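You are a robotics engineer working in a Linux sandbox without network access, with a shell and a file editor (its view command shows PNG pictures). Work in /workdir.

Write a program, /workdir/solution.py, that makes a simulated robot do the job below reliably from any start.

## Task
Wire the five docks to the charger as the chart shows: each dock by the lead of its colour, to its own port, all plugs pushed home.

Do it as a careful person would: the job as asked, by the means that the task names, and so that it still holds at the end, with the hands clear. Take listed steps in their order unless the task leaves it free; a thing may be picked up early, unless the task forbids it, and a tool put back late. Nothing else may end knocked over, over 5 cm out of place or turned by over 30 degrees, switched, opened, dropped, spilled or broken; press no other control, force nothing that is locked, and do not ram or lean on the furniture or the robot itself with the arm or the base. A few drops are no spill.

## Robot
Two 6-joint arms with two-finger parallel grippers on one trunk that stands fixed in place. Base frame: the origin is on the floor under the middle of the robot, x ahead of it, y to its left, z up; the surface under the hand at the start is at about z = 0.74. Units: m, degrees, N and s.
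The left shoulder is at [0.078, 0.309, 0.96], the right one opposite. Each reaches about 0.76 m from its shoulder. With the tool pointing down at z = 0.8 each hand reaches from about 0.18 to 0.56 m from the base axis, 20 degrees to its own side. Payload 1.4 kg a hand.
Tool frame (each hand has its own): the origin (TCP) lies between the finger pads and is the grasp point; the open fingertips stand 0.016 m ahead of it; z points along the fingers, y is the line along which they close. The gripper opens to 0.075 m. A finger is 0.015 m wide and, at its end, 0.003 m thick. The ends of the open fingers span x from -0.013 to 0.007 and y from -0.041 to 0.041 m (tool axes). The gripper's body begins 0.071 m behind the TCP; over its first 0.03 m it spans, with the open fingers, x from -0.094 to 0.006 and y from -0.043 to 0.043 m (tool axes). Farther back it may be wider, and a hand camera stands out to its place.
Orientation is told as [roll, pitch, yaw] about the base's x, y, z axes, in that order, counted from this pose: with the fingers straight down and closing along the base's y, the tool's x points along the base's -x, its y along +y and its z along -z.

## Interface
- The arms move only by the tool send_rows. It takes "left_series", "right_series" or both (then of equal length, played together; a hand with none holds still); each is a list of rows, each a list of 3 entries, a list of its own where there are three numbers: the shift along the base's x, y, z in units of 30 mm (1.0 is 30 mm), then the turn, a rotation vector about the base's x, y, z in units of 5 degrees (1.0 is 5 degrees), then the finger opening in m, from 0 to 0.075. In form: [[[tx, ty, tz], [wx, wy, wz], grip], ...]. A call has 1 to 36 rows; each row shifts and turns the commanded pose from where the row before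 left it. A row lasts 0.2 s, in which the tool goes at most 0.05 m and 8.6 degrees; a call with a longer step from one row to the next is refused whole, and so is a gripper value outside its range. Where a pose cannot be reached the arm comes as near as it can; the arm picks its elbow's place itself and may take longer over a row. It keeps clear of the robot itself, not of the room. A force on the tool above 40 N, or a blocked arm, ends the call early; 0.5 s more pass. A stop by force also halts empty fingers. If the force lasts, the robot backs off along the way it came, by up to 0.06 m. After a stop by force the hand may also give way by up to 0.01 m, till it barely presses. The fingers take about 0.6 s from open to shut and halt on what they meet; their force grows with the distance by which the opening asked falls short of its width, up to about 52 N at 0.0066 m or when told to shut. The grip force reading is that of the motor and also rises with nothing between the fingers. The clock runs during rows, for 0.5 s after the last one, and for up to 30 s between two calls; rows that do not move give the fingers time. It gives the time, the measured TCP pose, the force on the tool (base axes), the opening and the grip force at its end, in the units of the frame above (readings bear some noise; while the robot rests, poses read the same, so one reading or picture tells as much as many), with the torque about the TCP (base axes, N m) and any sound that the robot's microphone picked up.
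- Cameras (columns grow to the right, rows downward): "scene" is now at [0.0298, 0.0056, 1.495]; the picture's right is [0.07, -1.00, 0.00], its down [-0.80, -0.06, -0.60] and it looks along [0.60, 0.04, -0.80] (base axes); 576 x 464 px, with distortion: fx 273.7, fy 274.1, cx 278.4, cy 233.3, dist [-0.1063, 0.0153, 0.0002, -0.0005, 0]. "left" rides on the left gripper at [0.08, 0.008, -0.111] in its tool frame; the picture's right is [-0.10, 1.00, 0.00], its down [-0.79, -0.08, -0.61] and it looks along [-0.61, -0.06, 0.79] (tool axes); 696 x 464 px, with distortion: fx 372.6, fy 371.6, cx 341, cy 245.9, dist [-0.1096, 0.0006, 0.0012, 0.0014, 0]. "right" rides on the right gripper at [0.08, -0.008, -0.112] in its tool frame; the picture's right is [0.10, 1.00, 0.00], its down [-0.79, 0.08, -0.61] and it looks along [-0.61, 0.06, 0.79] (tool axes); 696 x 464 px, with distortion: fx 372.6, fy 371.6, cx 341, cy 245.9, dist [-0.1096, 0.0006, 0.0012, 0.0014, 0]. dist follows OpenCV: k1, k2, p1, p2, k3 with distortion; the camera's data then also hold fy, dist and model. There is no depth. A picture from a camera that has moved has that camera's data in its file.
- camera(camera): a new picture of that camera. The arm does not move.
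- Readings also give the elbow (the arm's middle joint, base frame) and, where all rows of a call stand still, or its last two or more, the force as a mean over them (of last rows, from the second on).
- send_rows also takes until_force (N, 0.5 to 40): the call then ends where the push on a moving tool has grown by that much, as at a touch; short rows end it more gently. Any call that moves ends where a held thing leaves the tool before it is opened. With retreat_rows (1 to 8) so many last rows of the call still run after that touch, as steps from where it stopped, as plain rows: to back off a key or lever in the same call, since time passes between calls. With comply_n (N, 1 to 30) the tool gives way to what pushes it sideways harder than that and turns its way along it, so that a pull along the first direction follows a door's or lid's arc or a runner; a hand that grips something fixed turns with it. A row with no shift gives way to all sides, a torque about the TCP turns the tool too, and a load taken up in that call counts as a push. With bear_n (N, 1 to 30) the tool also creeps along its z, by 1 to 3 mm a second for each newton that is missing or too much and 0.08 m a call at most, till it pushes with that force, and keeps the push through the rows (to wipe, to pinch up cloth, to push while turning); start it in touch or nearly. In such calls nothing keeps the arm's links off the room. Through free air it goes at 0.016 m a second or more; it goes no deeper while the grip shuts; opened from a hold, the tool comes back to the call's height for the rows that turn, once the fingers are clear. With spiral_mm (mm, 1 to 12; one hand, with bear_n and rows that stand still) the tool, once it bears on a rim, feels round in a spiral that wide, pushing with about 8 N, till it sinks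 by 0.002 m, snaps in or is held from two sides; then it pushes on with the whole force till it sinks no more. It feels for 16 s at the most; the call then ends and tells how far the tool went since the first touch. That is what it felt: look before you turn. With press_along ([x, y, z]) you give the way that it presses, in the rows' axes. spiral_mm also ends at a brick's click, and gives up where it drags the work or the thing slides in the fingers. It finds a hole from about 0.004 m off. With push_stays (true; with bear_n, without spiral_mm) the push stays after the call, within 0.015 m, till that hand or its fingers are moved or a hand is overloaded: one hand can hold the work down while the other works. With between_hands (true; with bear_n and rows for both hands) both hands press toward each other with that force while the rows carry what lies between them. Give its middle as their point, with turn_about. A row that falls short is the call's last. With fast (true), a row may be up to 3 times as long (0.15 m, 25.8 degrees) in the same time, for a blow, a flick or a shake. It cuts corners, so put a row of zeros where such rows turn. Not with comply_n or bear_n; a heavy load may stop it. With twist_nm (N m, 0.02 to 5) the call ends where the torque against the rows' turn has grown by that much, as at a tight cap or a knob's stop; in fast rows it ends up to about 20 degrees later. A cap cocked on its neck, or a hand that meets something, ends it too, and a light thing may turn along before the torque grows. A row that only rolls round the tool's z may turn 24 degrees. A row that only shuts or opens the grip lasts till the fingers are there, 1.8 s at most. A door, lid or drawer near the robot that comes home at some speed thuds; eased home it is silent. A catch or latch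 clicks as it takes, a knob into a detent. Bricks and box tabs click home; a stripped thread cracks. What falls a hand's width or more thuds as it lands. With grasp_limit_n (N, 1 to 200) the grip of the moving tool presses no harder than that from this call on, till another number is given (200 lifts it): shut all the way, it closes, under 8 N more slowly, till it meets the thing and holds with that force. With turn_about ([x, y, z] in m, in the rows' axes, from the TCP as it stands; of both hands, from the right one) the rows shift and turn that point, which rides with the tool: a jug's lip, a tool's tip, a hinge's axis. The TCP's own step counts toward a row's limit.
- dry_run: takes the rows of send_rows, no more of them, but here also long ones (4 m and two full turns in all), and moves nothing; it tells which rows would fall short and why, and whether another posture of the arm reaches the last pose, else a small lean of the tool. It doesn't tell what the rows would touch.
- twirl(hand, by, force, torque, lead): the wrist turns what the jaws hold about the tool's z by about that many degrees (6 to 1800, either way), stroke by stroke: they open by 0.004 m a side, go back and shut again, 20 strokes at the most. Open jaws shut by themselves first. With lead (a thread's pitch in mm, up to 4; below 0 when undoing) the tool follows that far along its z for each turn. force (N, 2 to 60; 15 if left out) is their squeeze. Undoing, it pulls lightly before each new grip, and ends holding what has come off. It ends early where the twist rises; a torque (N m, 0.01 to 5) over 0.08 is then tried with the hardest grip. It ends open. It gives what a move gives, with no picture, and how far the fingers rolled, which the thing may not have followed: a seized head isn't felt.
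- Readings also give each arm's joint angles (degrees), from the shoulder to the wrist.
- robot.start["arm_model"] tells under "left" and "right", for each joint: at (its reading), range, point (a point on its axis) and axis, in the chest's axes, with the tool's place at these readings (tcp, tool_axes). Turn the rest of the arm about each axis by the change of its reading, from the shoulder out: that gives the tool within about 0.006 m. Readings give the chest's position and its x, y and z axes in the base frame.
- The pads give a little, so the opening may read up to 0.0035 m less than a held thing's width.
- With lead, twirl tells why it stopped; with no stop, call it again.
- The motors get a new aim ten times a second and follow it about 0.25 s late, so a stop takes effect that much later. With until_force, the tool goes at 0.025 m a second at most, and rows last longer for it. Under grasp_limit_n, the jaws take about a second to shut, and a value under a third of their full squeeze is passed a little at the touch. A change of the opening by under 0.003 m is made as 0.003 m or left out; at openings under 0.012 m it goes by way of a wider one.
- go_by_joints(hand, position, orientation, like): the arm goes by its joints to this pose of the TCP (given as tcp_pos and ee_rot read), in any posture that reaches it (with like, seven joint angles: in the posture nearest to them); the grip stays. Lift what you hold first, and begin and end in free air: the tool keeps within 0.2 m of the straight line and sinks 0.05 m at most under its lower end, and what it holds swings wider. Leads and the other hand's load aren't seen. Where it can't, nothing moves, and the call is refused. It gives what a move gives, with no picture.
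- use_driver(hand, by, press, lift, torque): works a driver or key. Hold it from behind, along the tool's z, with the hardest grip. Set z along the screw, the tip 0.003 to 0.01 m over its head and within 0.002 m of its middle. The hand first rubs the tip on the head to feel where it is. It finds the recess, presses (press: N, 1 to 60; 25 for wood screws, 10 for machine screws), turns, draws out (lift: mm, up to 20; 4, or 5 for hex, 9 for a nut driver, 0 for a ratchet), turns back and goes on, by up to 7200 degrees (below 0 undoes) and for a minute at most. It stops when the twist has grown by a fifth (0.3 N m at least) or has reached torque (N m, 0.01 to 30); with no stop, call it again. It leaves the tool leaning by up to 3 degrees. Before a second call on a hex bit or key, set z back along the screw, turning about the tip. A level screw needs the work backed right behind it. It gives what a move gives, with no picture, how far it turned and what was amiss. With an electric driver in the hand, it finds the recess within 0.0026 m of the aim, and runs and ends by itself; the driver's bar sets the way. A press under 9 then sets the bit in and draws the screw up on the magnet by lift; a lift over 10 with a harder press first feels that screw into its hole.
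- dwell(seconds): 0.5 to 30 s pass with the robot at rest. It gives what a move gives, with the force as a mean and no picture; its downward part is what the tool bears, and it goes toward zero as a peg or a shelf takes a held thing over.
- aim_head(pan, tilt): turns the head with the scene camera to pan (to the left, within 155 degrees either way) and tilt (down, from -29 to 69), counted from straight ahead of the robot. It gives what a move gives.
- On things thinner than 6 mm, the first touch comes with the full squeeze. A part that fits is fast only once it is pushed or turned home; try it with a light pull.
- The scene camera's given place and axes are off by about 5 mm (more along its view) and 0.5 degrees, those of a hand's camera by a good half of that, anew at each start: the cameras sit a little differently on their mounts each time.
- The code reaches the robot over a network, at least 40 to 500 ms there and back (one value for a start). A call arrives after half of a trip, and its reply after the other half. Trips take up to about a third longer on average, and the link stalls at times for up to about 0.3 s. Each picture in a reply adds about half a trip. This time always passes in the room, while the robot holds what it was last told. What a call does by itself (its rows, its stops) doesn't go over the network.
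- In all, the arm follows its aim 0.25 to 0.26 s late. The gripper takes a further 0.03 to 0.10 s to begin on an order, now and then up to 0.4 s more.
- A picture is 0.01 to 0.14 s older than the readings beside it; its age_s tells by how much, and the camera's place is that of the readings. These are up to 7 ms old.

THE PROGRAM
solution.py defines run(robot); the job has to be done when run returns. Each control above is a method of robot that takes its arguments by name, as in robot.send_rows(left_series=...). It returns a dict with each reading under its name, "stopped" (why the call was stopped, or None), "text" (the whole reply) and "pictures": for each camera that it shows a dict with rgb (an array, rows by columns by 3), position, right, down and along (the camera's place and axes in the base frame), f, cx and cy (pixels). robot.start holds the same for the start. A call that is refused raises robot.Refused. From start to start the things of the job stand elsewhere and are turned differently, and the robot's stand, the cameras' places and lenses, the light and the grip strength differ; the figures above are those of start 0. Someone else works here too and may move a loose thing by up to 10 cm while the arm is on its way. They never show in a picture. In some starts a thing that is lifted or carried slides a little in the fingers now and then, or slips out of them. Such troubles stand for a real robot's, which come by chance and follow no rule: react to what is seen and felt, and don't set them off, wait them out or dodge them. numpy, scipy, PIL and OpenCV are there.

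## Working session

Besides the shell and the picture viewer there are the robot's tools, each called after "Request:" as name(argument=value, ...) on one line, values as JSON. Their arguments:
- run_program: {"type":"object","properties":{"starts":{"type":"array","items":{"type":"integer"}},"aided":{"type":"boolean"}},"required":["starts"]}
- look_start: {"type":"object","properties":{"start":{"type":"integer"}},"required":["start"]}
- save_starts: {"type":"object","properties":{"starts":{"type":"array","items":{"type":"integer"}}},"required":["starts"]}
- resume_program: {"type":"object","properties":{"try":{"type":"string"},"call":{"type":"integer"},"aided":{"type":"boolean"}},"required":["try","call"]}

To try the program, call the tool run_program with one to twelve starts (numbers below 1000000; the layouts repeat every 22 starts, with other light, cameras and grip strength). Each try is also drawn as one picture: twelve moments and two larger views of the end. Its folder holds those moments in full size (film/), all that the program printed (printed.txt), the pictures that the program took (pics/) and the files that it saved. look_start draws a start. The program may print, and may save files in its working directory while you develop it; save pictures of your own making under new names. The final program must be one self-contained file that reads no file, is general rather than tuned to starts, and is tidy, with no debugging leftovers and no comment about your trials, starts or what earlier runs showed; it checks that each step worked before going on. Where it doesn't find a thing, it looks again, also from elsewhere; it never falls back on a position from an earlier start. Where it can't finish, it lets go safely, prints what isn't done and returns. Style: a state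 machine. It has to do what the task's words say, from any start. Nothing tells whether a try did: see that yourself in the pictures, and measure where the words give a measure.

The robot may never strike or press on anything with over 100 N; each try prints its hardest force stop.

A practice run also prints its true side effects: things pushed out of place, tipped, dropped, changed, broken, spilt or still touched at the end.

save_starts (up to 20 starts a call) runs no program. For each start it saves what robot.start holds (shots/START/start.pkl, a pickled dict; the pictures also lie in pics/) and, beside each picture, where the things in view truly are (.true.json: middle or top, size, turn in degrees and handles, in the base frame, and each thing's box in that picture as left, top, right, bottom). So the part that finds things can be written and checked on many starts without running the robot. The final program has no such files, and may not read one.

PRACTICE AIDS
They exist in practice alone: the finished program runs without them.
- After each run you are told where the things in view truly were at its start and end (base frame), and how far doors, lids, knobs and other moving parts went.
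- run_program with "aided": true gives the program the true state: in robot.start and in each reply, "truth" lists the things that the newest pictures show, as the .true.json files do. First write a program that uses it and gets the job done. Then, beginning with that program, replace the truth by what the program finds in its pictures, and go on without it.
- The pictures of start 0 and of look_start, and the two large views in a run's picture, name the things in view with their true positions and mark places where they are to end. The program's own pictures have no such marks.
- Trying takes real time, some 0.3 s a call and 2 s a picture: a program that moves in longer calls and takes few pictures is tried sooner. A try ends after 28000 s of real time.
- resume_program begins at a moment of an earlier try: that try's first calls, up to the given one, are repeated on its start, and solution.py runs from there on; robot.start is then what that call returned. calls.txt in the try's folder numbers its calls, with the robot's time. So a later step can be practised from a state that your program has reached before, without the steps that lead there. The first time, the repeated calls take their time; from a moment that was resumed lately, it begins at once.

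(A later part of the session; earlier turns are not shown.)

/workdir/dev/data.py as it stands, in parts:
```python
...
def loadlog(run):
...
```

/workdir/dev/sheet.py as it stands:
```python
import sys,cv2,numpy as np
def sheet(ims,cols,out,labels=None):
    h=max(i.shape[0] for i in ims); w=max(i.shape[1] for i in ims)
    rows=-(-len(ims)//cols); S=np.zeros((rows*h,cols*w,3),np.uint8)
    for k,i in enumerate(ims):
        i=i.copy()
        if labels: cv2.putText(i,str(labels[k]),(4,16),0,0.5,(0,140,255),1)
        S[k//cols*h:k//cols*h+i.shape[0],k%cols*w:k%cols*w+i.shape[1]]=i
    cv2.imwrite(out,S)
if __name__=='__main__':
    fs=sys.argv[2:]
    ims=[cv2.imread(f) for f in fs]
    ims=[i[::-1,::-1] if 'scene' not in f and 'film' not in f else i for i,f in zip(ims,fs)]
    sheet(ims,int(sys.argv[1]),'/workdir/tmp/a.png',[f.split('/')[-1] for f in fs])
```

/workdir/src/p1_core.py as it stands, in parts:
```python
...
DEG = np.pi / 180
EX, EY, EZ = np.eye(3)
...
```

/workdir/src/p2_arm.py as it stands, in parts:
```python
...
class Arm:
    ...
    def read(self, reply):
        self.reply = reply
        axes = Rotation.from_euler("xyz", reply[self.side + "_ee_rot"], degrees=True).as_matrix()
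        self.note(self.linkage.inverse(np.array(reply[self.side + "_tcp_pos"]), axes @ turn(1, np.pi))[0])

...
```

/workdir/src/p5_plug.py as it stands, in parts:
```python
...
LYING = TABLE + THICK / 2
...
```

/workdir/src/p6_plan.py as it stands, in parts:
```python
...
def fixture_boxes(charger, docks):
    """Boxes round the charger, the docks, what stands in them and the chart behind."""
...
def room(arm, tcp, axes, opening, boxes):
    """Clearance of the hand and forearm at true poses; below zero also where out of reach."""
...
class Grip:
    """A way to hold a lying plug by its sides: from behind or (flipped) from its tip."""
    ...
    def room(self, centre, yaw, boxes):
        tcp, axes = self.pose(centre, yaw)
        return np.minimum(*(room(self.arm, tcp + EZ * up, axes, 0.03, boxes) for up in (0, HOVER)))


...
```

```bash
cd /workdir && for s in 4 5 6 7; do echo "=== $s"; python3 dev/brief.py 031_start$s | cut -c1-520; done
```

```text
=== 4
 socket err 4.2 [6, 7, 7, 7, 7, 6, 7, 8, 7, 6]
Rs #64 at [0.326 -0.247] yaw -80 w 12.2 PINNED
Ys #66 at [0.268 -0.354] yaw -93 w 13.0 FLANKED grip right 0 stage [0.315 -0.42] -75 low 0.01 0.012
Ys #78 at [0.315 -0.42] yaw -76 w 12.1 grip right 43 low 0.02 0.012 align#88 [0.2 0] push [-0.1 0.8] *snap
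Rs #99 at [0.326 -0.247] yaw -81 w 12.2 grip right 38 low 0.02 0.012 align#109 [-3.6 2.7] [0.8 1.2] [1 1] push *snap
Ps #124 at [0.402 -0.302] yaw -96 w 12.4 grip right 38 low 0.02 0.0119 align#134 [0.2 1.3] [0.2 3.9] [0.4 -1.6] [-0.1 0] push *snap
Gf #152 at [0.236 0.054] yaw 97 w 16.1 grip left 0 flip stage [0.24 0.6] 120 tow low 0.01 0.0161
Bf #166 at [0.353 0.207] yaw 91 w 15.5 grip left 0 flip stage [0.285 0.6] 120 tow low 0.01 0.016
Rf #180 at [0.321 -0.032] yaw 75 w 16.5 FLANKED grip right 0 stage [0.39 -0.09] 60 !! SETBACK the fingers closed to 0.0183 m on Rf low 0.02 0.0183 recover#187
Rf #191 at [0.321 -0.034] yaw 74 w 16.5 ttilt 2 COVERED FLANKED
Yf #193 at [0.304 0.043] yaw 98 w 16.4 PINNED
Pf #195 at [0.448 0.165] yaw 72 w 16.1 grip left 43 low 0.01 0.016 align#206 [0.7 0] push [0.5 1] *snap
Rf #217 at [0.319 -0.036] yaw 72 w 16.5 ttilt 2 COVERED FLANKED
Yf #219 at [0.305 0.041] yaw 95 w 16.3 PINNED
Rf #221 at [0.319 -0.036] yaw 72 w 16.6 ttilt 2 COVERED FLANKED tug#223
Rf #235 at [0.328 -0.124] yaw 65 w 16.8 ttilt -1 COVERED FLANKED PINNED
Yf #237 at [0.297 -0.054] yaw 102 w 16.3 COVERED FLANKED PINNED
Rf #239 at [0.327 -0.124] yaw 66 w 16.9 ttilt -1 COVERED FLANKED PINNED tug#241
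Rf #253 at [0.321 -0.219] yaw 36 w 17.3 ttilt -4 COVERED FLANKED PINNED
Yf #255 at [0.302 -0.141] yaw 96 w 16.4 PINNED
Rf #257 at [0.321 -0.218] yaw 36 w 17.4 ttilt -4 COVERED FLANKED PINNED tug#259
Rf #271 at [0.273 -0.306] yaw 30 w 16.7 ttilt -8 FLANKED grip right 0 stage [0.36 -0.21] 45 low 0.01 0.0161
Rf #283 at [0.361 -0.214] yaw 35 w 16.3 ttilt -11 grip right 43 low 0.24 0.0162 align#293 [-3 -1.1] [-1.5 0.5] [0 0.3] push *snap
Yf #308 at [0.297 -0.21] yaw 109 w 16.8 ttilt -8 FLANKED PINNED
Yf #310 at [0.296 -0.21] yaw 109 w 16.8 ttilt -8 FLANKED PINNED grip right 0 stage [0.315 -0.12] 90 !! SETBACK the fingers closed to 0.0 m on Yf low 0.01 0.0 recover#317
Yf #321 at [0.305 -0.214] yaw 121 w 16.6 ttilt -5 FLANKED PINNED grip right 0 stage [0.315 -0.12] 90 low 0.01 0.0161
Yf #333 at [0.319 -0.128] yaw 113 w 16.4 ttilt -3 PINNED
Yf #335 at [0.318 -0.128] yaw 114 w 16.4 ttilt -3 PINNED grip right 43 low 0.02 0.016 align#345 [-2.1 -1.4] [-0.3 -0.1] push [-0.3 1] *snap
Bs #359 at [0.337 0.116] yaw -91 w 12.1 grip left 43 low 0.02 0.012 align#369 [0.1 -0.3] push *snap
Bf #378 at [0.272 0.665] yaw -177 w 16.8 grip left 0 flip stage [0.36 0.6] -15 low 0.01 0.016
Bf #390 at [0.36 0.597] yaw -16 w 17.5 grip left 43 !! SETBACK Bf does not lie where it was seen low 0.31 0.029 recover#395
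Bf #398 at [0.36 0.597] yaw -17 w 16.9 grip left 0 stage [0.405 0.57] 30 !! SETBACK the fingers closed to 0.0183 m on Bf low 0.06 0.0183 recover#405
Bf #409 at [0.36 0.597] yaw -17 w 17.0 tug#411
Bf #423 at [0.295 0.553] yaw -48 w 15.6 ttilt -3 grip left 38 !! SETBACK Bf does not lie where it was seen low 0.48 0.0291 recover#428
Bf #431 at [0.295 0.553] yaw -48 w 15.6 ttilt -3 grip left 0 stage [0.36 0.54] 45 !! SETBACK the fingers closed to 0.0181 m on Bf low 0.05 0.0181 recover#438
Bf #442 at [0.294 0.552] yaw -50 w 15.5 ttilt -4 tug#444
Bf #456 at [0.273 0.521] yaw -22 w 11.2 ttilt -7 FLANKED grip left 0 stage [0.36 0.51] 15 low 0.02 0.0101
Bf #468 at [0.354 0.515] yaw -43 w 15.8 ttilt -1 grip left 43 low 0.08 0.0161 align#479 [0.8 -0.1] push *snap
Gs #488 at [0.283 0.111] yaw -102 w 12.2 PINNED grip left 43 low 0.02 0.012 align#498 [1.4 2.6] [0 0.7] push *snap
Gf #510 at [0.196 0.591] yaw -171 w 16.8 grip left 0 flip stage [0.27 0.18] 105 low 0.01 0.0161
Gf #522 at [0.249 0.122] yaw 179 w 15.9 tug#525 !! SETBACK no grip and no place to set it down recover#528
Gf #530 at [0.247 0.122] yaw 178 w 18.2 grip right 15 stage [0.255 0.12] 120 !! SETBACK the fingers closed to 0.0 m on Gf low 0.03 0.0 recover#538
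Gf #543 at [0.247 0.122] yaw 178 w 18.2 tug#545 !! SETBACK no grip and no place to set it down recover#547
Gf #549 at [0.248 0.122] yaw 178 w 18.1 tug#551 !! SETBACK no grip and no place to set it down recover#553
Gf #555 at [0.248 0.122] yaw 178 w 18.1 tug#557 !! SETBACK no grip and no place to set it down recover#559
Gf #561 at [0.248 0.122] yaw 178 w 18.2 tug#563 !! SETBACK no grip and no place to set it down recover#565
Gf #567 at [0.248 0.122] yaw 178 w 18.1 tug#569 !! SETBACK no grip and no place to set it down recover#571
Gf #573 at [0.248 0.122] yaw 178 w 18.2 tug#575 !! SETBACK no grip and no place to set it down recover#577
Gf #579 at [0.248 0.122] yaw 179 w 18.1 tug#581 !! SETBACK no grip and no place to set it down recover#583
Gf #585 at [0.248 0.122] yaw 178 w 18.2 tug#587 !! SETBACK no grip and no place to set it down recover#589
Gf #591 at [0.248 0.122] yaw 178 w 18.2 tug#593 !! SETBACK no grip and no place to set it down recover#595
Gf #597 at [0.248 0.122] yaw 178 w 18.1 tug#599 !! SETBACK no grip and no place to set it down recover#601 inspect#603 Rs 0.09 -0.5 Ys 0.05 -0.1 Ps 0.06 -0.4 Rf 0.03 0.2 Pf 0.15 0.6 Yf 0.03 0.0 Bf 0.03 -0.1 Gs 0.15 -1.1 Bs 0.15 -0.2 finish#616 END calls 616 sim 1271 real 1719 cpu 103 setbacks 18 seated 9 
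=== 5
 socket err 4.0 [6, 7, 8, 7, 7, 6, 8, 8, 8, 6]
Rs #67 at [0.406 -0.305] yaw -94 w 12.0 grip right 43 low 0.04 0.012 align#77 [0 3.5] [0.7 0.1] push *snap
Ys #89 at [0.393 -0.172] yaw -85 w 12.3 ttilt -5 FLANKED grip right 0 stage [0.42 -0.21] -45 low 0.01 0.0122
Ys #101 at [0.415 -0.213] yaw -52 w 12.4 ttilt -3 grip right 43 low 0.07 0.012 align#111 [0.3 0] push *snap
Ps #120 at [0.492 -0.283] yaw -101 w 12.3 grip right 28 stage [0.495 -0.27] -45 low 0.01 0.0118
Ps #132 at [0.495 -0.29] yaw -74 w 12.2 grip right 43 low 0.04 0.012 align#142 [0.2 -0] push *snap
Gf #151 at [0.359 0.128] yaw 88 w 16.0 grip left 0 flip stage [0.345 0.57] 105 tow low 0.01 0.016
Bf #165 at [0.559 0.17] yaw 70 w 15.4 grip left 15 stage [0.39 0.54] 75 tow low 0.02 0.0161
Rf #179 at [0.427 -0.05] yaw 88 w 16.2 FLANKED grip right 0 stage [0.45 -0.09] 75 low 0.01 0.0161
Rf #191 at [0.449 -0.09] yaw 73 w 16.3 grip right 43 low 0.04 0.0158 align#201 [-1.1 3.7] [0.3 2] [2.2 -0.1] [-1.1 0.4] push [-0.6 1.3] *snap
Yf #221 at [0.415 0.032] yaw 80 w 16.1 grip right 43 low 0.06 0.0161 align#231 [-2 1.5] [-0.6 0.4] push *snap
Pf #243 at [0.514 0.179] yaw 86 w 16.1 grip left 15 stage [0.495 0.12] 45 low 0.01 0.016
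Pf #255 at [0.497 0.119] yaw 47 w 16.9 ttilt -7 grip left 43 low 0.06 0.016 align#265 [0.8 0.7] push [0.4 1.1] [0.4 1.2] STOP r11 l 40 N [0.6 1.3] align#274 [0.6 1.5] [0.7 1.1] [0.7 0.9] push [0.6 1.3] [0.6 1.4] STOP r11 l 40 N [0.6 1.2] align#289 [0.7 -0.3] push [0.7 -0] STOP r10 l 40 N [0.7 -0.1] STOP r11 l 40 N [0.8 0.1] align#298 [0.7 2.9] [0.8 2.5] [0.8 2.8] [0.7 2.6] [0.7 2.6] [0.7 2.3] [1 -10.3] [1.9 -2] [-0.3 2] [-0.2 2.3] [-0 -3.5] [0.6 2.1] [-0.2 2.3] [-1 -3.9] !! SETBACK Pf does not come to its socket re
Pf #356 at [0.494 0.119] yaw 47 w 16.9 ttilt -7 grip left 43 low 0.07 0.016 align#366 [2.7 -2.9] [-2 1.1] [-0.2 0.4] push [0.3 0.9] [0.4 1.1] STOP r11 l 40 N [0.4 1.2] align#381 [0.6 1.2] [0.8 1.1] [0.7 1] push [0.4 1.3] STOP r9 l 40 N [0.6 1.3] STOP r11 l 40 N [0.5 1.2] align#396 [0.6 -0.6] push [0.5 -0.4] STOP r9 l 40 N [0.6 -0.3] STOP r11 l 40 N [0.6 -0.7] align#405 [0.8 2.7] [4.7 -2] [0.2 2] [0.1 2.2] [-0.9 -1.7] [-0.5 0.8] push [0.2 2.6] align#425 [0.9 -2.1] [-0.5 -2.6] [-0.2 -2.5] [1.2 -2.2] [-0.5 0.7] push [
Pf #458 at [0.495 0.12] yaw 48 w 16.9 ttilt -7 grip left 43 low 0.06 0.016 align#468 [2.6 -0.3] [-0.2 0.5] push [0.4 1.1] [0.4 1.3] STOP r10 l 40 N [0.5 1.6] align#480 [0.6 1.3] [0.7 1.2] [0.7 1.1] [0.6 1.4] [0.7 1.2] push [0.4 1] STOP r10 l 40 N [0.6 1.6] STOP r9 l 40 N [0.6 1.3] align#501 [0.7 -0.4] push [0.6 -0.5] STOP r10 l 40 N [0.7 0.1] STOP r10 l 40 N [0.8 -0.2] align#510 [0.7 2.5] [0.7 2.8] [0.6 2.4] [0.6 2.5] [0.6 2.1] [0.6 2.4] [0.5 2.1] [0.5 2.6] [0.6 2.5] [0.4 2.4] [0.4 2.5] [0.4 2.3] [0.4 2.2] !! SETBA
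Pf #565 at [0.493 0.122] yaw 48 w 16.9 ttilt -7 grip left 43 low 0.05 0.016 align#575 [0.9 0.7] push [0.2 1.3] [0.4 1.4] STOP r11 l 40 N [0.5 1.6] align#584 [0.5 1.2] [0.8 1.1] [0.8 0.9] push [0.6 1.2] STOP r10 l 40 N [0.6 1.3] STOP r11 l 40 N [0.7 1.2] align#599 [0.7 -0.5] push [0.5 -0.3] STOP r10 l 40 N [0.6 -0.1] STOP r11 l 40 N [0.7 -0] align#608 [0.8 2.8] [0.8 2.8] [0.7 2.5] [0.7 2.7] [0.7 2.7] [0.6 2.5] [2.7 -12.4] [0.4 2] [-0.5 2.3] [0.5 -3.9] [0.6 2.3] [-0.5 2] [-0.1 2.3] [-0.7 -2.8] !! SETBACK Pf does not 
Pf #666 at [0.494 0.123] yaw 49 w 16.8 ttilt -7 grip left 43 low 0.05 0.016 align#676 [-2.1 -0.2] [-0.6 0.7] push [0.4 0.9] [0.3 1.2] STOP r11 l 40 N [0.4 1.3] align#688 [0.6 1.6] [0.8 1.4] [0.7 1.1] push [0.6 1] STOP r10 l 40 N [0.7 1.5] STOP r11 l 40 N [0.7 1.4] align#703 [0.8 -0.3] push [0.7 -0.5] STOP r9 l 40 N [0.8 -0.3] STOP r11 l 40 N [0.9 0.2] align#712 [0.8 2.6] [0.7 2.6] [0.7 2.6] [0.7 2.6] [0.6 2.5] [0.5 2.4] [0.6 2.5] [0.6 2.4] [0.5 2.5] [0.4 2.3] [0.5 2.5] [0.5 2.4] [0.4 2.3] [0.3 2.6] !! SETBACK Pf do
Pf #770 at [0.494 0.123] yaw 48 w 17.0 ttilt -7 grip left 43 low 0.06 0.016 align#780 [-0.1 0.9] push [0.3 1.3] [0.3 1.4] STOP r11 l 40 N [0.5 1.8] align#789 [0.6 1.6] [0.7 1.4] [0.7 1.2] [0.9 1.3] [0.7 1.3] [0.7 1.4] [0.8 1] push [0.4 1.4] STOP r10 l 40 N [0.5 1.4] STOP r9 l 40 N [0.6 1.4] align#816 [0.7 -0.3] push [0.6 -0.5] STOP r9 l 40 N [0.7 -0] STOP r10 l 40 N [0.7 -0.2] align#825 [0.7 2.6] [0.7 2.9] [0.7 2.4] [0.6 2.6] [0.5 2.4] [-0.1 -11] [0.4 2.2] [-0.3 -3.1] [1.1 2.5] [-0.6 -1.7] [0.9 2.3] [-0.4 2.3] [-0.
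Pf #899 at [0.493 0.124] yaw 49 w 16.9 ttilt -7 grip left 43 low 0.07 0.016 align#909 [-2.7 1.3] [-1.6 1.6] [-0 0.4] push [0.3 1] [0.4 1] STOP r11 l 40 N [0.4 1.3] align#924 [0.8 1.2] [0.8 1.2] [0.7 1.2] [0.7 1.1] push [0.6 1] STOP r10 l 40 N [0.6 1.3] STOP r11 l 40 N [0.6 1.1] align#942 [0.6 -0.3] push [0.6 -0.3] STOP r10 l 40 N [0.6 -0.3] STOP r10 l 40 N [0.8 -0.5] align#951 [0.8 2.7] [0.7 2.4] [0.4 2.2] [1.8 -5.9] [2.1 -0] [-0.5 1.9] [-0.7 -3.6] [0.5 2.1] [1.8 -0] [-0.6 2.1] [-0.1 2.3] [0.4 -3.8] [0.4 2.2] [0.1 
Pf #1009 at [0.491 0.127] yaw 49 w 16.9 ttilt -7 grip left 43 low 0.06 0.016 align#1019 [-0.8 0.4] push [0.3 1] [0.4 1.4] STOP r10 l 40 N [0.6 1.5] align#1028 [0.6 1.3] [0.7 1.1] [0.7 1.3] [0.7 1.3] [0.6 1.1] push [0.5 1.1] STOP r10 l 40 N [0.7 1.4] STOP r11 l 40 N [0.6 1.2] align#1049 [0.7 -0.6] push [0.7 -0.6] STOP r10 l 40 N [0.6 -0.2] STOP r10 l 40 N [0.7 -0.3] align#1058 [0.6 2.8] [0.7 2.6] [0.7 2.7] [0.7 2.5] [0.7 2.6] [0.5 2.3] [0.6 2.5] [0.6 2.4] [0.6 2.3] [0.5 2.4] [0.3 2.4] [0.4 2.2] !! SETBACK Pf does no
=== 6
 socket err 3.0 [5, 4, 7, 6, 6, 5, 6, 7, 7, 5]
Rs #54 at [0.418 -0.246] yaw -100 w 11.1 ttilt -2 FLANKED grip right 0 flip stage [0.36 -0.27] -60 low 0.02 0.0122
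Rs #66 at [0.361 -0.274] yaw -63 w 12.0 ttilt -1 grip right 43 low 0.03 0.012 align#76 [0.1 2.4] [1 0.4] push *snap
Ys #88 at [0.338 -0.159] yaw -85 w 12.5 FLANKED PINNED
Ps #90 at [0.47 -0.189] yaw -94 w 12.3 grip right 0 stage [0.39 -0.18] -30 !! SETBACK the fingers closed to 0.0 m on Ps low 0.01 0.0 recover#97 inspect#100 Ps 0.86 inf OUT Ps 0.76 inf OUT
Ps #106 at [0.471 -0.189] yaw -94 w 12.3 grip right 0 stage [0.39 -0.18] -30 !! SETBACK the fingers closed to 0.0 m on Ps low 0.01 0.0 recover#113 inspect#116 Ps 0.86 inf OUT Ps 0.76 inf OUT
Ps #122 at [0.47 -0.189] yaw -94 w 12.3 tug#124
Ys #136 at [0.338 -0.159] yaw -85 w 12.5 FLANKED PINNED
Ps #138 at [0.415 -0.136] yaw -63 w 12.4 ttilt -5 FLANKED grip right 15 stage [0.45 -0.15] -30 low 0.01 0.012
Ps #150 at [0.447 -0.162] yaw -51 w 12.5 ttilt -2 FLANKED grip right 28 stage [0.45 -0.21] -45 low 0.01 0.012
Ps #162 at [0.449 -0.211] yaw -46 w 12.4 ttilt -2 grip right 43 low 0.02 0.012 align#172 [0.1 -0.3] push *snap
Ys #181 at [0.338 -0.159] yaw -84 w 12.5 FLANKED PINNED
Gf #183 at [0.276 0.265] yaw 89 w 16.2 grip left 0 stage [0.3 0.6] 90 tow low 0.01 0.0161
Ys #198 at [0.338 -0.159] yaw -84 w 12.4 FLANKED PINNED
Bf #200 at [0.482 0.144] yaw 73 w 15.8 FLANKED
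Rf #203 at [0.385 -0.012] yaw 69 w 16.3 grip right 43 low 0.03 0.016 align#214 [0.2 2.7] [-0.5 -0.1] push [-0.4 1.1] *snap
Ys #228 at [0.342 -0.159] yaw -88 w 12.3 grip right 0 stage [0.36 -0.18] -30 low 0.01 0.012
Ys #240 at [0.359 -0.187] yaw -44 w 12.1 grip right 43 low 0.03 0.012 align#250 [-0.1 0] push *snap
Bf #259 at [0.482 0.144] yaw 73 w 15.9 FLANKED
Yf #261 at [0.279 0.088] yaw 104 w 16.2 FLANKED PINNED
Pf #264 at [0.53 0.209] yaw 68 w 15.5
Bf #267 at [0.484 0.143] yaw 73 w 16.1 FLANKED tug#269
Bf #281 at [0.429 0.09] yaw 43 w 16.1 grip left 0 stage [0.345 0.57] 75 tow low 0.01 0.016
Yf #295 at [0.279 0.088] yaw 104 w 16.2 FLANKED PINNED
Pf #297 at [0.53 0.205] yaw 72 w 15.6
Yf #300 at [0.279 0.088] yaw 104 w 16.2 FLANKED PINNED grip right 0 stage [0.315 0.03] 105 low 0.01 0.0162
Yf #313 at [0.32 0.032] yaw 61 w 17.5 ttilt 6 FLANKED grip right 0 stage [0.375 0.03] 90 low 0.02 0.0162
Yf #325 at [0.377 0.028] yaw 63 w 16.4 grip right 43 low 0.02 0.016 align#335 [0.4 3.8] [-1 0.2] push *snap
Pf #347 at [0.529 0.205] yaw 72 w 15.6
Pf #349 at [0.53 0.205] yaw 72 w 15.8 tug#351 !! SETBACK no free piece of the cord shows recover#353
Pf #355 at [0.53 0.205] yaw 72 w 15.7 tug#357 !! SETBACK no free piece of the cord shows recover#359
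Pf #361 at [0.529 0.205] yaw 72 w 15.7 tug#363 !! SETBACK no free piece of the cord shows recover#365
Pf #367 at [0.529 0.205] yaw 72 w 15.5 tug#369 !! SETBACK no free piece of the cord shows recover#371
Pf #373 at [0.53 0.205] yaw 72 w 15.6 tug#375 !! SETBACK no free piece of the cord shows recover#377
Pf #379 at [0.529 0.205] yaw 71 w 15.7 tug#381 !! SETBACK no free piece of the cord shows recover#383
Pf #385 at [0.529 0.205] yaw 72 w 15.5 tug#387 !! SETBACK no free piece of the cord shows recover#389
Pf #391 at [0.529 0.205] yaw 72 w 15.7 tug#393 !! SETBACK no free piece of the cord shows recover#395
Pf #397 at [0.529 0.205] yaw 72 w 15.6 tug#399 !! SETBACK no free piece of the cord shows recover#401
Pf #403 at [0.529 0.205] yaw 72 w 15.6 tug#405 !! SETBACK no free piece of the cord shows recover#407
Pf #409 at [0.53 0.205] yaw 72 w 15.7 tug#411 !! SETBACK no free piece of the cord shows recover#413
Pf #415 at [0.529 0.205] yaw 72 w 15.6 tug#417 !! SETBACK no free piece of the cord shows recover#419
Pf #421 at [0.529 0.205] yaw 72 w 15.6 tug#423 !! SETBACK no free piece of the cord shows recover#425
Pf #427 at [0.529 0.205] yaw 72 w 15.6 tug#429 !! SETBACK no free piece of the cord shows recover#431
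Bs #433 at [0.324 0.09] yaw -76 w 12.3 ttilt -1 grip left 43 low 0.06 0.012 align#443 [0.3 -0.1] push *snap
Bf #452 at [0.356 0.569] yaw 63 w 16.4 ttilt -3 grip left 43 low 0.05 0.0161 align#463 [-1.2 -0.5] [-1.7 -0.5] [1.2 0.6] [0.5 0.3] push *snap
Gs #481 at [0.323 0.023] yaw -79 w 12.2 grip left 43 low 0.08 0.012 align#491 [-0.2 0.5] push *snap
Gf #500 at [0.297 0.528] yaw 29 w 16.1 ttilt -1 grip left 0 stage [0.315 0.51] 90 low 0.01 0.0161
Gf #512 at [0.329 0.521] yaw 17 w 16.4 ttilt -1 grip left 38 low 0.01 0.016 align#523 [0.1 0.7] push [0.5 1.4] *snap inspect#534 Rs 0.06 -0.3 Ys 0.04 -0.4 Ps 0.06 -0.1 Rf 0.03 -0.3 Yf 0.03 -0.2 Bf 0.03 0.2 Gf 0.03 -0.4 Gs 0.06 -0.0 Bs 0.11 -0.4 finish#547 END calls 547 sim 1277 real 1495 cpu 103 setbacks 16 seated 9 
=== 7
 socket err 1.3 [6, 7, 8, 7, 6, 6, 8, 8, 7, 6]
Ys #64 at [0.33 -0.054] yaw -114 w 12.8 COVERED FLANKED PINNED
Ps #66 at [0.488 -0.207] yaw -85 w 12.6
Gf #68 at [0.31 0.214] yaw 91 w 16.0 grip left 0 stage [0.3 0.6] 90 tow low 0.01 0.0161
Ys #83 at [0.33 -0.054] yaw -114 w 12.8 COVERED FLANKED PINNED
Ps #85 at [0.487 -0.207] yaw -85 w 12.8
Bf #87 at [0.404 0.317] yaw 90 w 15.5 grip left 28 stage [0.315 0.63] 90 tow low 0.04 0.0161
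Ys #102 at [0.329 -0.054] yaw -114 w 12.7 COVERED FLANKED PINNED
Ps #104 at [0.488 -0.207] yaw -85 w 12.7
Rf #106 notseen near [0.35 -0.18] true [0.361, 0.298, 0.748]
Rs #110 at [0.349 -0.188] yaw -87 w 11.2 grip right 0 stage [0.36 -0.21] -30 low 0.01 0.0099
Rs #122 at [0.36 -0.211] yaw -42 w 11.2 grip right 43 low 0.03 0.0099 align#132 [1 3.2] [1.9 -0.1] [1.3 0.7] [3.5 0.2] [-6.2 1.8] [1.4 -3.8] [1.8 0.1] [1.4 0.2] [2.1 0.6] [-5.4 1] [-0.2 -0.3] push [-0.4 -1] STOP r13 r the arm was blocked [2.2 -1] align#169 [1.9 -0.5] [2 -0.1] [3.1 0.3] [-6.9 0.6] [1.4 1.3] [1.8 -1.9] [1.3 -0.6] push [1.1 -3] align#192 [1.5 -2.1] [3 0.4] [1.8 -1.2] [-7.2 0.1] [1.5 0.7] [2 -1.8] [-2.5 1.5] [2.1 0.2] [-2.5 0.7] [-0.2 -0] push [-0 -3.1] align#224 [2.1 2.1] [1.7 1.2] [1.1 -0.4] push [0.
Rs #269 at [0.359 -0.217] yaw -9 w 12.2 grip right 43 low 0.03 0.012 align#279 [-1.1 2.4] [0.4 -0.1] push *snap
Ys #291 at [0.33 -0.054] yaw -114 w 12.6 grip right 0 flip stage [0.39 -0.12] -30 low 0.01 0.0122
Ys #303 at [0.393 -0.127] yaw -47 w 12.1 grip right 43 low 0.04 0.012 align#313 [0.4 0.8] push [0.1 1] STOP r13 r the arm was blocked *snap
Ps #325 at [0.488 -0.208] yaw -86 w 12.6
Rf #327 at [0.314 0.026] yaw 74 w 16.6 FLANKED PINNED
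Yf #329 at [0.362 0.105] yaw 63 w 16.5 FLANKED PINNED
Ps #332 at [0.488 -0.208] yaw -85 w 12.7 tug#335
Ps #347 at [0.459 -0.122] yaw -58 w 12.2 grip right 43 low 0.02 0.012 align#357 [1.1 1.1] [0.4 -0.3] push *snap
Rf #369 at [0.314 0.026] yaw 73 w 16.8 FLANKED PINNED
Yf #371 at [0.361 0.105] yaw 63 w 16.4 COVERED FLANKED PINNED
Pf #374 at [0.445 0.272] yaw 79 w 16.5 grip left 43 low 0.02 0.0161 align#384 [1.2 -0] [0.3 0.2] push *snap
Rf #396 at [0.314 0.026] yaw 74 w 16.7 FLANKED PINNED
Yf #398 at [0.361 0.105] yaw 63 w 16.6 COVERED FLANKED PINNED
Rf #401 at [0.314 0.026] yaw 73 w 16.8 FLANKED PINNED grip right 0 stage [0.405 0] 75 low 0.01 0.0161
Rf #414 at [0.399 -0.005] yaw 75 w 16.3 grip right 43 low 0.03 0.0161 align#424 [-1.1 2] [-2 -0.5] [2.2 0.3] [-1.1 -0.2] push *snap
Yf #442 at [0.361 0.105] yaw 58 w 16.4 FLANKED PINNED
Yf #444 at [0.363 0.105] yaw 58 w 16.5 FLANKED PINNED grip left 0 stage [0.405 0.06] 15 low 0.01 0.0163
Yf #456 at [0.4 0.062] yaw 27 w 16.5 COVERED FLANKED PINNED
Yf #458 at [0.402 0.062] yaw 27 w 16.5 COVERED FLANKED PINNED tug#460
Yf #472 at [0.339 0.01] yaw 65 w 16.5 COVERED FLANKED
Yf #474 at [0.34 0.01] yaw 65 w 16.6 COVERED FLANKED tug#476
Yf #489 at [0.311 -0.162] yaw 14 w 17.2 grip right 0 stage [0.39 -0.03] 15 low 0.01 0.0161
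Yf #501 at [0.389 -0.034] yaw 15 w 16.7 ttilt -4 grip left 43 low 0.04 0.0161 align#512 [-0.5 0.7] push *snap
Bs #521 at [0.335 -0.139] yaw -82 w 12.1 grip left 43 low 0.05 0.012 align#531 [0.3 -0.3] push [0.5 0.6] *snap
Bf #542 at [0.305 0.351] yaw 113 w 12.7 FLANKED grip left 0 stage [0.36 0.33] -45 low 0.01 0.0101
Bf #554 at [0.358 0.338] yaw -26 w 13.7 ttilt 1 grip left 43 !! SETBACK Bf does not lie where it was seen low 0.34 0.029 recover#559
Bf #562 at [0.359 0.337] yaw -26 w 13.5 ttilt 1 grip left 0 stage [0.39 0.27] -30 low 0.09 0.0101
Bf #574 at [0.377 0.309] yaw -7 w 11.9 grip left 43 !! SETBACK Bf does not lie where it was seen low 0.38 0.0292 recover#579
Bf #582 at [0.377 0.307] yaw -8 w 11.3 grip left 0 stage [0.435 0.24] -15 low 0.02 0.0099
Bf #594 at [0.416 0.262] yaw -15 w 10.8 grip left 43 !! SETBACK the fingers closed to 0.0099 m on Bf low 0.02 0.0099 recover#601
Bf #605 at [0.416 0.261] yaw -15 w 11.0 grip left 0 stage [0.435 0.18] -30 low 0.01 0.0099
Bf #617 at [0.434 0.185] yaw -23 w 16.4 ttilt -19 grip left 43 low 0.16 0.0161 align#628 [1.7 3.5] [-0.8 -1.9] [-0.9 -0.9] push [-0.8 -1.6] [0.2 -4.3] align#641 [-0.1 -2.3] [-1.2 -1.5] [1.3 1.5] [-0.2 -1.1] push [-0.2 -1.6] [0.6 -2.9] align#657 [-0.2 -2.7] [0.6 0] push [1.1 1.9] [1.2 1.8] STOP r11 l 40 N [1.2 1.7] align#669 [0.4 6] [-0.6 5.1] [-0.7 0.3] push [-0.8 2.3] align#680 [-0.8 -2] [2.3 3.6] [-2.4 -0.8] [-1.1 -3.2] [1.5 -4.3] [-1.6 4] [0.9 0.5] push [0.6 -2] !! SETBACK Bf does not snap home recover#703 inspe
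Bf #716 at [0.433 0.183] yaw -17 w 16.8 ttilt -24 grip left 43 low 0.19 0.0161 align#727 [1.7 -0.8] [0.3 -1.4] [0.8 2.9] [-1.1 -0.2] push [-1.3 -1.3] [-1.2 0.4] STOP r13 l the arm was blocked [-0.6 4.3] align#745 [1.4 3.6] [-1 7.6] !! SETBACK Bf sits askew in the hand recover#751 inspect#758 Bf 0.89 inf OUT Bf 0.84 inf OUT
Bf #764 at [0.433 0.178] yaw -18 w 16.8 ttilt -24 grip left 43 low 0.22 0.0161 align#775 [-0.2 0.2] push [-0.6 -0.5] [-0.7 -0.6] STOP r14 l the arm was blocked [-0.7 -0.3] align#784 [1 0.1] [-0.3 -0.2] push [-0.4 -1.3] [-0.6 -0.3] STOP r13 l the arm was blocked [0 0] align#796 [1.4 -0.7] [1.1 -0.1] [-0.4 1.6] [0.2 2.4] [-0.1 -2] [-1 0.4] push [-1 -2.2] align#816 [-0.5 1.5] [-0.1 1.4] [0.9 0.1] push [0.2 0.1] [0.2 2.2] align#829 [2.1 -3.2] [-1.1 0.3] [0.1 -2] [-0.1 5] [0.8 -4.2] [-0.1 0.5] push [-0.1 -0.1] STOP r13 
Bf #864 at [0.434 0.174] yaw -19 w 16.7 ttilt -24 grip left 43 low 0.23 0.0161 align#875 [1.8 -0.4] [1.5 -0.7] [-0.5 0.7] push [-0.7 -1.8] [-1 -1.6] STOP r14 l the arm was blocked [-0.9 -1.7] align#890 [0.7 0.6] push [0.4 -0.4] [0.3 -1.4] STOP r14 l the arm was blocked [0.4 -1.3] align#899 [1.7 1] [1.1 -1.6] [0.1 -0.2] push [-0.7 -3.1] align#910 [0.1 3.1] [-0.1 1.2] [0.6 1.2] [-0.6 -0.3] push [-1 2.1] align#924 [0.1 -2.6] [0.3 -2.6] [-0.3 -0.9] push [-0.9 -1.6] STOP r13 l the arm was blocked [-1.2 -3.3] !! SETBACK 
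Bf #950 at [0.434 0.169] yaw -21 w 16.6 ttilt -23 grip left 43 low 0.21 0.0161 align#961 [-2.9 -1.2] [-1.8 2.2] [-0.9 -0.8] push [-1 -1.9] [-1.1 -1.6] STOP r14 l the arm was blocked [-0.1 -2.3] align#976 [0.7 2.4] [0.6 1.2] [-0.8 -2.6] [0.5 3] [-1.1 -1.1] push [-1.1 -2.7] align#993 [0.3 -2.6] [-1.3 -1.5] [0.1 0] push [-0 -1.6] [0.2 -3.1] align#1006 [0.8 7] [-0.2 -3.1] [0.7 0.6] push [0.6 -1] [0.4 -0.6] STOP r14 l the arm was blocked [1 0.2] align#1021 [1.4 -3.6] [-1.3 -1.6] [-0.8 -1.5] [1.6 2.5] [-1.5 -1.2] [0.7 2.
```

```bash
cd /workdir && cat dev/data.py dev/ed.py tmp/u1.py tmp/u8.py; ls runs/*/log.pkl | wc -l; ls runs/*/log.pkl | tail -22
```

```text
import pickle,sys,glob,os
for f in sorted(glob.glob('/workdir/src/p*.py')): exec(compile(open(f).read(),f,'exec'))
sys.path.insert(0,'/workdir/dev')
from sheet import sheet
np.set_printoptions(precision=4,suppress=True,linewidth=200)
LAY=pickle.load(open('/workdir/tmp/lay.pkl','rb'))
STARTS=[1,2,3,4,6,8,9,10,13,17]
class Fake:
    def __init__(s,start): s.start=start
def load(k):
    D=pickle.load(open(f'/workdir/runs/024_start{k}/data.pkl','rb')); out=dict(scene=[],left=[],right=[],d=D['d'],start=D['start'])
    out['arms']={s:Arm(Fake(D['start']),s) for s in SIDES}
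    for s,tag,p in D['log']:
        p['rgb']=cv2.imdecode(p['rgb'],1)
        if s=='scene': v=View(p)
        else:
            v=View.__new__(View); v.__dict__.update(p); out['arms'][s].place(v)
        v.tag=tag; out[s].append(v)
    return out
def bgr(a): return np.ascontiguousarray(a[...,::-1])
def loadlog(run):
    D=pickle.load(open(f'/workdir/runs/{run}/log.pkl','rb'))
    D['arms']={s:Arm(Fake(D['start']),s) for s in SIDES}
    for s in SIDES: D['arms'][s].model=D['models'][s]
    D['eye']={}
    for k,e in D.get('eyes',{}).items():
        D['eye'][k]=Eye.__new__(Eye); D['eye'][k].__dict__.update(e)
    def mk(d):
        p=Plug.__new__(Plug); p.__dict__.update(d); return p
    for r in D['log']:
        v=View.__new__(View); v.__dict__.update(r['view']); v.rgb=cv2.imdecode(v.rgb,1); r['side']=v.arm; v.arm=D['arms'].get(v.arm); r.setdefault('held',r.get('what')=='hold'); r['view']=v
        for k in('guess','plug'):
            if k in r: r[k]=mk(r[k])
    return D
def crop(v,point,half=60,z=4,img=None,plugs=()):
    img=v.rgb if img is None else img
    c=v.project(point).round().astype(int)
    M=np.array([[z,0,-z*(c[0]-half)],[0,z,-z*(c[1]-half)]],float)
    out=cv2.warpAffine(img,M,(2*half*z,2*half*z),flags=cv2.INTER_CUBIC)
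    out=bgr(out) if out.ndim==3 else cv2.cvtColor((out.clip(0,1)*255).astype(np.uint8),cv2.COLOR_GRAY2BGR)
    for p,col in plugs:
        for part in (SIGNS*np.array([BODY,p.width,THICK])/2,BOOT):
            uv=(v.project(p.centre+part@p.axes.T)-c+half)*z
            cv2.polylines(out,[cv2.convexHull(uv.round().astype(np.int32))],True,col,1)
    return out
def sub(f,a,b,n=1):
    f='/workdir/'+f; s=open(f).read(); assert a in s,(f,a); open(f,'w').write(s.replace(a,b,n))
def between(f,a,b,new):
    f='/workdir/'+f; s=open(f).read(); i=s.index(a); j=s.index(b,i+1) if b else len(s); open(f,'w').write(s[:i]+new+s[j:])
exec(open('/workdir/dev/data.py').read())
ims=[];lab=[]
for arg in sys.argv[1:]:
  run,ns=arg.split(':'); D=loadlog(run)
  for n in map(int,ns.split(',')):
    r=min((r for r in D['log'] if r['what']!='head'),key=lambda r:abs(r['n']-n-0.1))
    v=r['view']; p=r.get('plug',r.get('guess')); m=D['eye'][r['side']].masks(v)
    col=(m@np.array([(0,80,255),(0,200,0),(255,120,200),(230,200,0),(255,0,0)])).clip(0,255).astype(np.uint8)
    c=p.centre if p else r['near']; h=120 if r['what']=='top' else 60
    ims+= [crop(v,c,h,120//h),crop(v,c,h,120//h,col,[(p,(255,255,255))] if p else [])]; lab+=['%s %s %d'%(run[9:],r['what'],r['n'])]*2
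sheet(ims,6,'/workdir/tmp/a.png',lab)
exec(open('/workdir/dev/data.py').read())
# head views: RUN:n,n
ims=[];lab=[]
for arg in sys.argv[1:]:
  run,ns=arg.split(':'); D=loadlog(run)
  for n in map(int,ns.split(',')):
    r=min((r for r in D['log'] if r['what']=='head'),key=lambda r:abs(r['n']-n)); v=r['view']
    xs,ys=np.meshgrid(np.arange(0.66,0.14,-0.0018),np.arange(0.74,-0.56,-0.0018),indexing='ij')
    im=v.sample(v.rgb,np.stack([xs,ys,0*xs+LYING],-1),cv2.INTER_CUBIC); im=(im.astype(np.float32)*150/np.median(im)).clip(0,255).astype(np.uint8)
    ims.append(bgr(im)); lab.append('%s %d'%(run,r['n']))
sheet(ims,2,'/workdir/tmp/a.png',lab)
26
runs/009_start0/log.pkl
runs/010_start0/log.pkl
runs/011_start0/log.pkl
runs/012_start0/log.pkl
runs/013_start0/log.pkl
runs/014_start0/log.pkl
runs/027_start0/log.pkl
runs/028_start0/log.pkl
runs/029_start0/log.pkl
runs/029_start1/log.pkl
runs/029_start2/log.pkl
runs/029_start3/log.pkl
runs/030_start1/log.pkl
runs/030_start15/log.pkl
runs/030_start3/log.pkl
runs/030_start8/log.pkl
runs/031_start0/log.pkl
runs/031_start2/log.pkl
runs/031_start4/log.pkl
runs/031_start5/log.pkl
runs/031_start6/log.pkl
runs/031_start7/log.pkl
```

```bash
cd /workdir && python3 tmp/u8.py 031_start2:336,364,436 031_start4:357,376,508 031_start7:104,519,540 031_start6:345
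```

```text
(no output)
```

View /workdir/tmp/a.png

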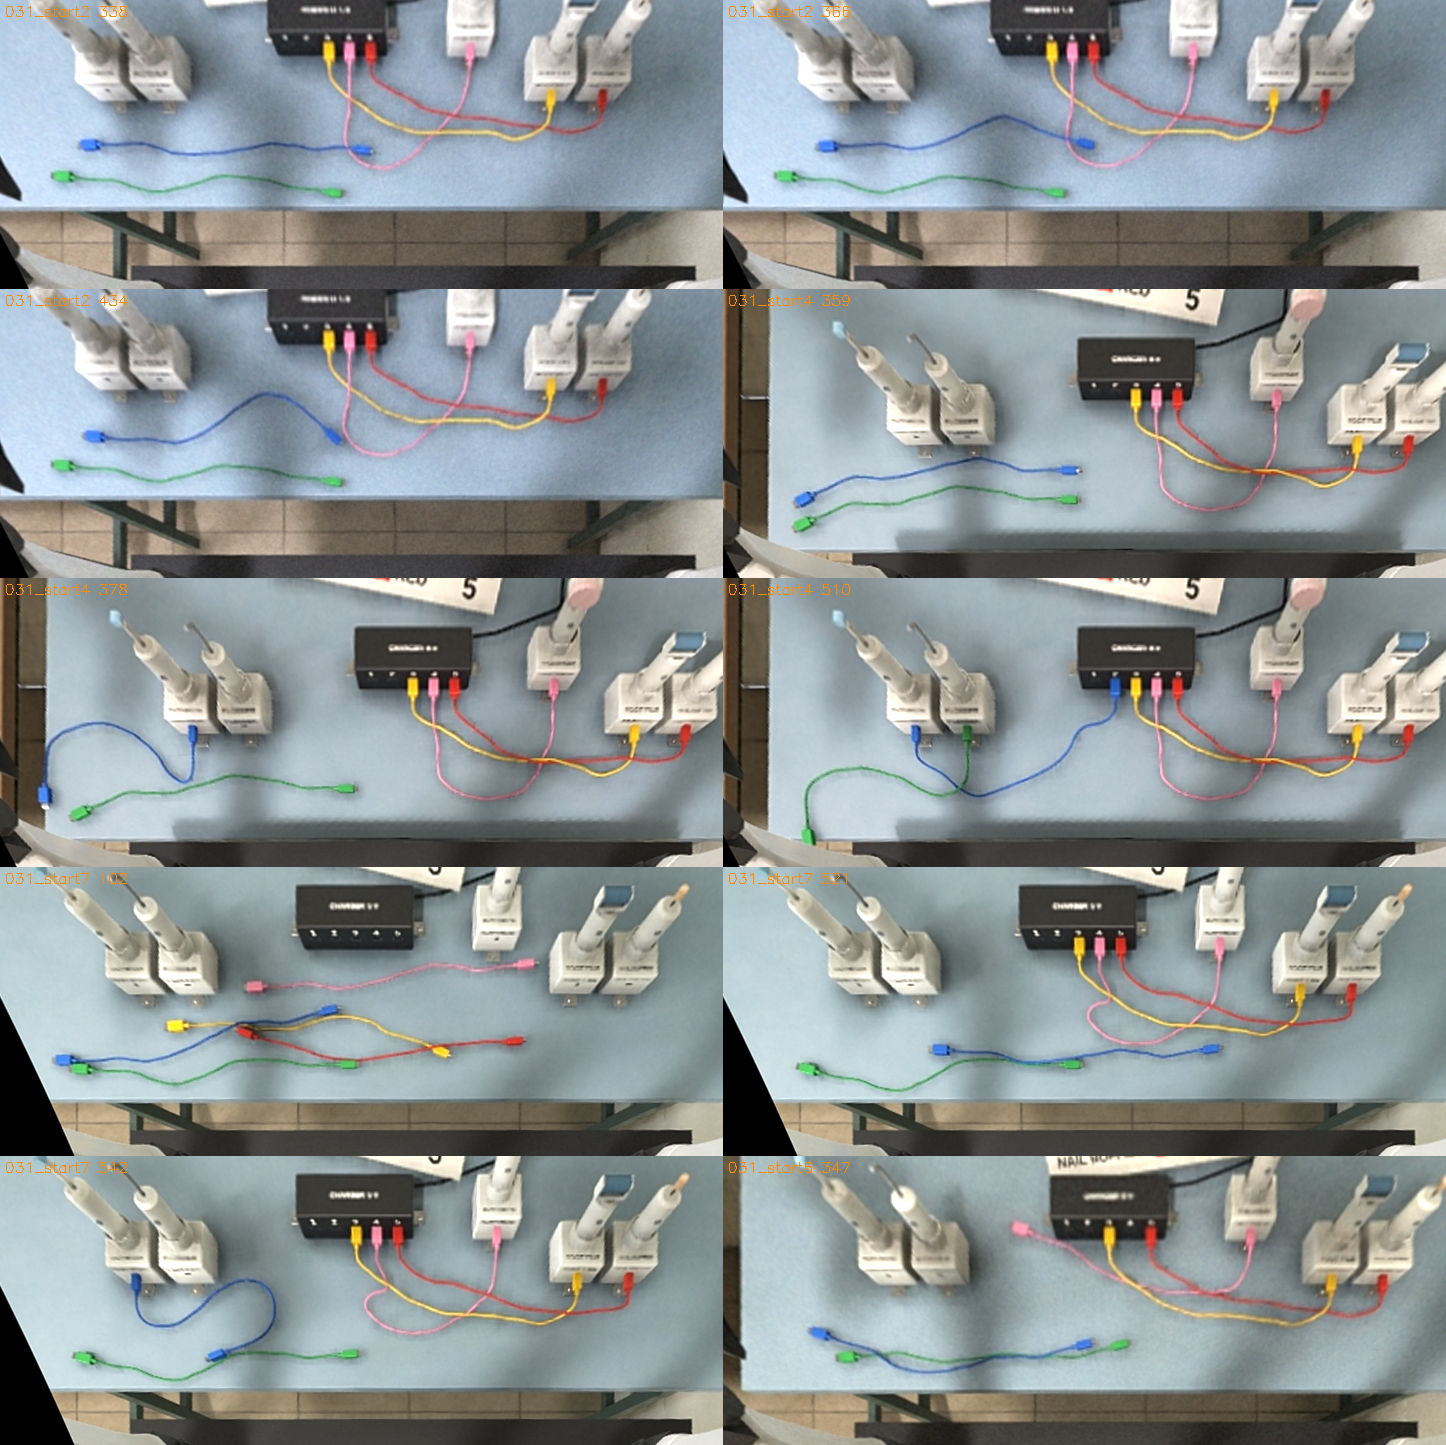

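```bash
cd /workdir && ls runs/031_start6/pics | sed -n 1,400p | grep -E '^3[45]' | head -20; cat > tmp/v1.py <<'E'
exec(open('/workdir/dev/data.py').read())
cases=[('031_start6',(0.529,0.205),72),('031_start6',(0.482,0.144),73),('031_start7',(0.488,-0.207),-85),('031_start2',(0.516,-0.144),-96),('031_start4',(0.248,0.122),178)]
for run,c,y in cases:
    D=loadlog(run); P=np.array([s['point'] for s in D['sockets']])-EZ*0.034
    fx=fixture_boxes(P[7],P[:5]); c=np.r_[c,LYING]
    print(run,c,y,P[7].round(3), (D['arms']['left'].linkage.limits/DEG).round(0).tolist())
    for s,arm in D['arms'].items():
      for fl in (False,True):
        print('  ',s,fl,[ (p,int(Grip(arm,p*DEG,fl).room(c,y*DEG,fx)*1000)) for p in (-25,-12,0,15,28,38,43,48,60)])
E
python3 tmp/v1.py
```

```text
342_left.json
342_left.png
345_right.json
345_right.png
349_right.json
349_right.png
358_right.json
358_right.png
031_start6 [0.529  0.205  0.7455] 72 [0.512 0.043 0.74 ] [[-173.0, 148.0], [-88.0, 118.0], [-12.0, 161.0], [-74.0, 102.0], [2.0, 178.0], [-118.0, 118.0]]
   left False [(-25, -49), (-12, -21), (0, -17), (15, -12), (28, -6), (38, 0), (43, 2), (48, 2), (60, -20)]
   left True [(-25, -15), (-12, -11), (0, 3), (15, -5), (28, -9), (38, -19), (43, -31), (48, -1000), (60, -1000)]
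   right False [(-25, -1000), (-12, -1000), (0, -1000), (15, -1000), (28, -1000), (38, -1000), (43, -1000), (48, -1000), (60, -20)]
   right True [(-25, -1000), (-12, -1000), (0, -1000), (15, -1000), (28, -1000), (38, -1000), (43, -1000), (48, -1000), (60, -1000)]
031_start6 [0.482  0.144  0.7455] 73 [0.512 0.043 0.74 ] [[-173.0, 148.0], [-88.0, 118.0], [-12.0, 161.0], [-74.0, 102.0], [2.0, 178.0], [-118.0, 118.0]]
   left False [(-25, 2), (-12, -1), (0, -1), (15, 1), (28, 1), (38, -2), (43, 0), (48, 0), (60, -1000)]
   left True [(-25, 0), (-12, -1), (0, 0), (15, -1), (28, 2), (38, 0), (43, -1), (48, -3), (60, -1000)]
   right False [(-25, -1000), (-12, -1000), (0, -1000), (15, -1000), (28, -1000), (38, -2), (43, 0), (48, 0), (60, -20)]
   right True [(-25, -1000), (-12, -1000), (0, -1000), (15, -1000), (28, -1000), (38, -1000), (43, -1000), (48, -1000), (60, -1000)]
031_start7 [ 0.488  -0.207   0.7455] -85 [0.514 0.096 0.74 ] [[-173.0, 148.0], [-88.0, 118.0], [-12.0, 161.0], [-74.0, 102.0], [2.0, 178.0], [-118.0, 118.0]]
   left False [(-25, -1000), (-12, -1000), (0, -1000), (15, -1000), (28, -1000), (38, -1000), (43, -1000), (48, -1000), (60, -20)]
   left True [(-25, -1000), (-12, -1000), (0, -1000), (15, -1000), (28, -1000), (38, -1000), (43, -1000), (48, -1000), (60, -1000)]
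   right False [(-25, -47), (-12, -50), (0, -34), (15, -11), (28, -6), (38, -10), (43, -1000), (48, -1000), (60, -1000)]
   right True [(-25, -7), (-12, -20), (0, -22), (15, -18), (28, -38), (38, -50), (43, -50), (48, -50), (60, -35)]
031_start2 [ 0.516  -0.144   0.7455] -96 [0.563 0.146 0.74 ] [[-173.0, 148.0], [-88.0, 118.0], [-12.0, 161.0], [-74.0, 102.0], [2.0, 178.0], [-118.0, 118.0]]
   left False [(-25, -1000), (-12, -1000), (0, -1000), (15, -1000), (28, -1000), (38, -1000), (43, -1000), (48, -1000), (60, -20)]
   left True [(-25, -1000), (-12, -1000), (0, -1000), (15, -1000), (28, -1000), (38, -1000), (43, -1000), (48, -1000), (60, -1000)]
   right False [(-25, -45), (-12, -50), (0, -20), (15, -1000), (28, -1000), (38, -1000), (43, -1000), (48, -1000), (60, -1000)]
   right True [(-25, -1000), (-12, -1000), (0, -22), (15, -21), (28, -26), (38, -40), (43, -40), (48, -39), (60, -35)]
031_start4 [0.248  0.122  0.7455] 178 [ 0.463 -0.004  0.74 ] [[-173.0, 148.0], [-88.0, 118.0], [-12.0, 161.0], [-74.0, 102.0], [2.0, 178.0], [-118.0, 118.0]]
   left False [(-25, -1000), (-12, -1000), (0, -1000), (15, -1000), (28, -1000), (38, -1000), (43, -1000), (48, -1000), (60, -1000)]
   left True [(-25, 43), (-12, 37), (0, -1000), (15, -1000), (28, -1000), (38, -1000), (43, -1000), (48, -1000), (60, -1000)]
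   right False [(-25, -1000), (-12, -1000), (0, -1000), (15, 23), (28, -1000), (38, -1000), (43, -1000), (48, -1000), (60, -1000)]
   right True [(-25, -1000), (-12, 29), (0, -1000), (15, -1000), (28, -1000), (38, -1000), (43, -1000), (48, -1000), (60, -1000)]
```

```bash
cd /workdir && grep -n -i camera runs/031_start6/calls.txt | sed -n 1,400p | awk 'NR>0' | grep -E '^3(4[0-9]|5[0-9]):' ; ls runs/031_start6/pics | wc -l;  ls runs/031_start6/pics | tail -40 | tr '\n' ' '; sed -n 345,360p runs/031_start6/calls.txt | cut -c1-150
```

```text
341:341 800.2 s camera
347:347 816.4 s camera
349:349 822.4 s camera
351:351 824.7 s camera
353:353 827.1 s camera
355:355 833.0 s camera
357:357 839.0 s camera
359:359 841.4 s camera
354
527_scene.json 527_scene.png 529_left.json 529_left.png 532_left.json 532_left.png 537_left.json 537_left.png 540_left.json 540_left.png 546_scene.json 546_scene.png 548_left.json 548_left.png 551_left.json 551_left.png 560_left.json 560_left.png 563_left.json 563_left.png 569_left.json 569_left.png 572_left.json 572_left.png 574_left.json 574_left.png 581_scene.json 581_scene.png 583_right.json 583_right.png 585_right.json 585_right.png 587_right.json 587_right.png 590_left.json 590_left.png 592_left.json 592_left.png 594_scene.json 594_scene.png 345 810.3 s send_rows
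346 816.2 s send_rows
347 816.4 s camera
348 822.2 s send_rows
349 822.4 s camera
350 824.5 s send_rows
351 824.7 s camera
352 826.9 s send_rows
353 827.1 s camera
354 832.8 s send_rows
355 833.0 s camera
356 838.8 s send_rows
357 839.0 s camera
358 841.2 s send_rows
359 841.4 s camera
360 847.0 s send_rows
```

```bash
cd /workdir && cat > tmp/v2.py <<'E'
exec(open('/workdir/dev/data.py').read())
# call-numbered pictures: RUN:n,n
import re
ims=[];lab=[]
for arg in sys.argv[2:]:
  run,ns=arg.split(':')
  cams=[int(l.split()[0]) for l in open(f'/workdir/runs/{run}/calls.txt') if 'camera' in l]
  pics=sorted((p for p in glob.glob(f'/workdir/runs/{run}/pics/*.png') if not os.path.basename(p).startswith('000')),key=lambda p:int(os.path.basename(p).split('_')[0]))
  print(len(cams),len(pics))
  for n in map(int,ns.split(',')):
    k=int(np.argmin(abs(np.array(cams)-n))); ims.append(cv2.resize(cv2.imread(pics[k]),(696,464))); lab.append('%s %d'%(run,cams[k]))
sheet(ims,int(sys.argv[1]),'/workdir/tmp/a.png',lab)
E
python3 tmp/v2.py 2 031_start6:351,353 031_start4:524,528
```

```text
174 174
192 192
```

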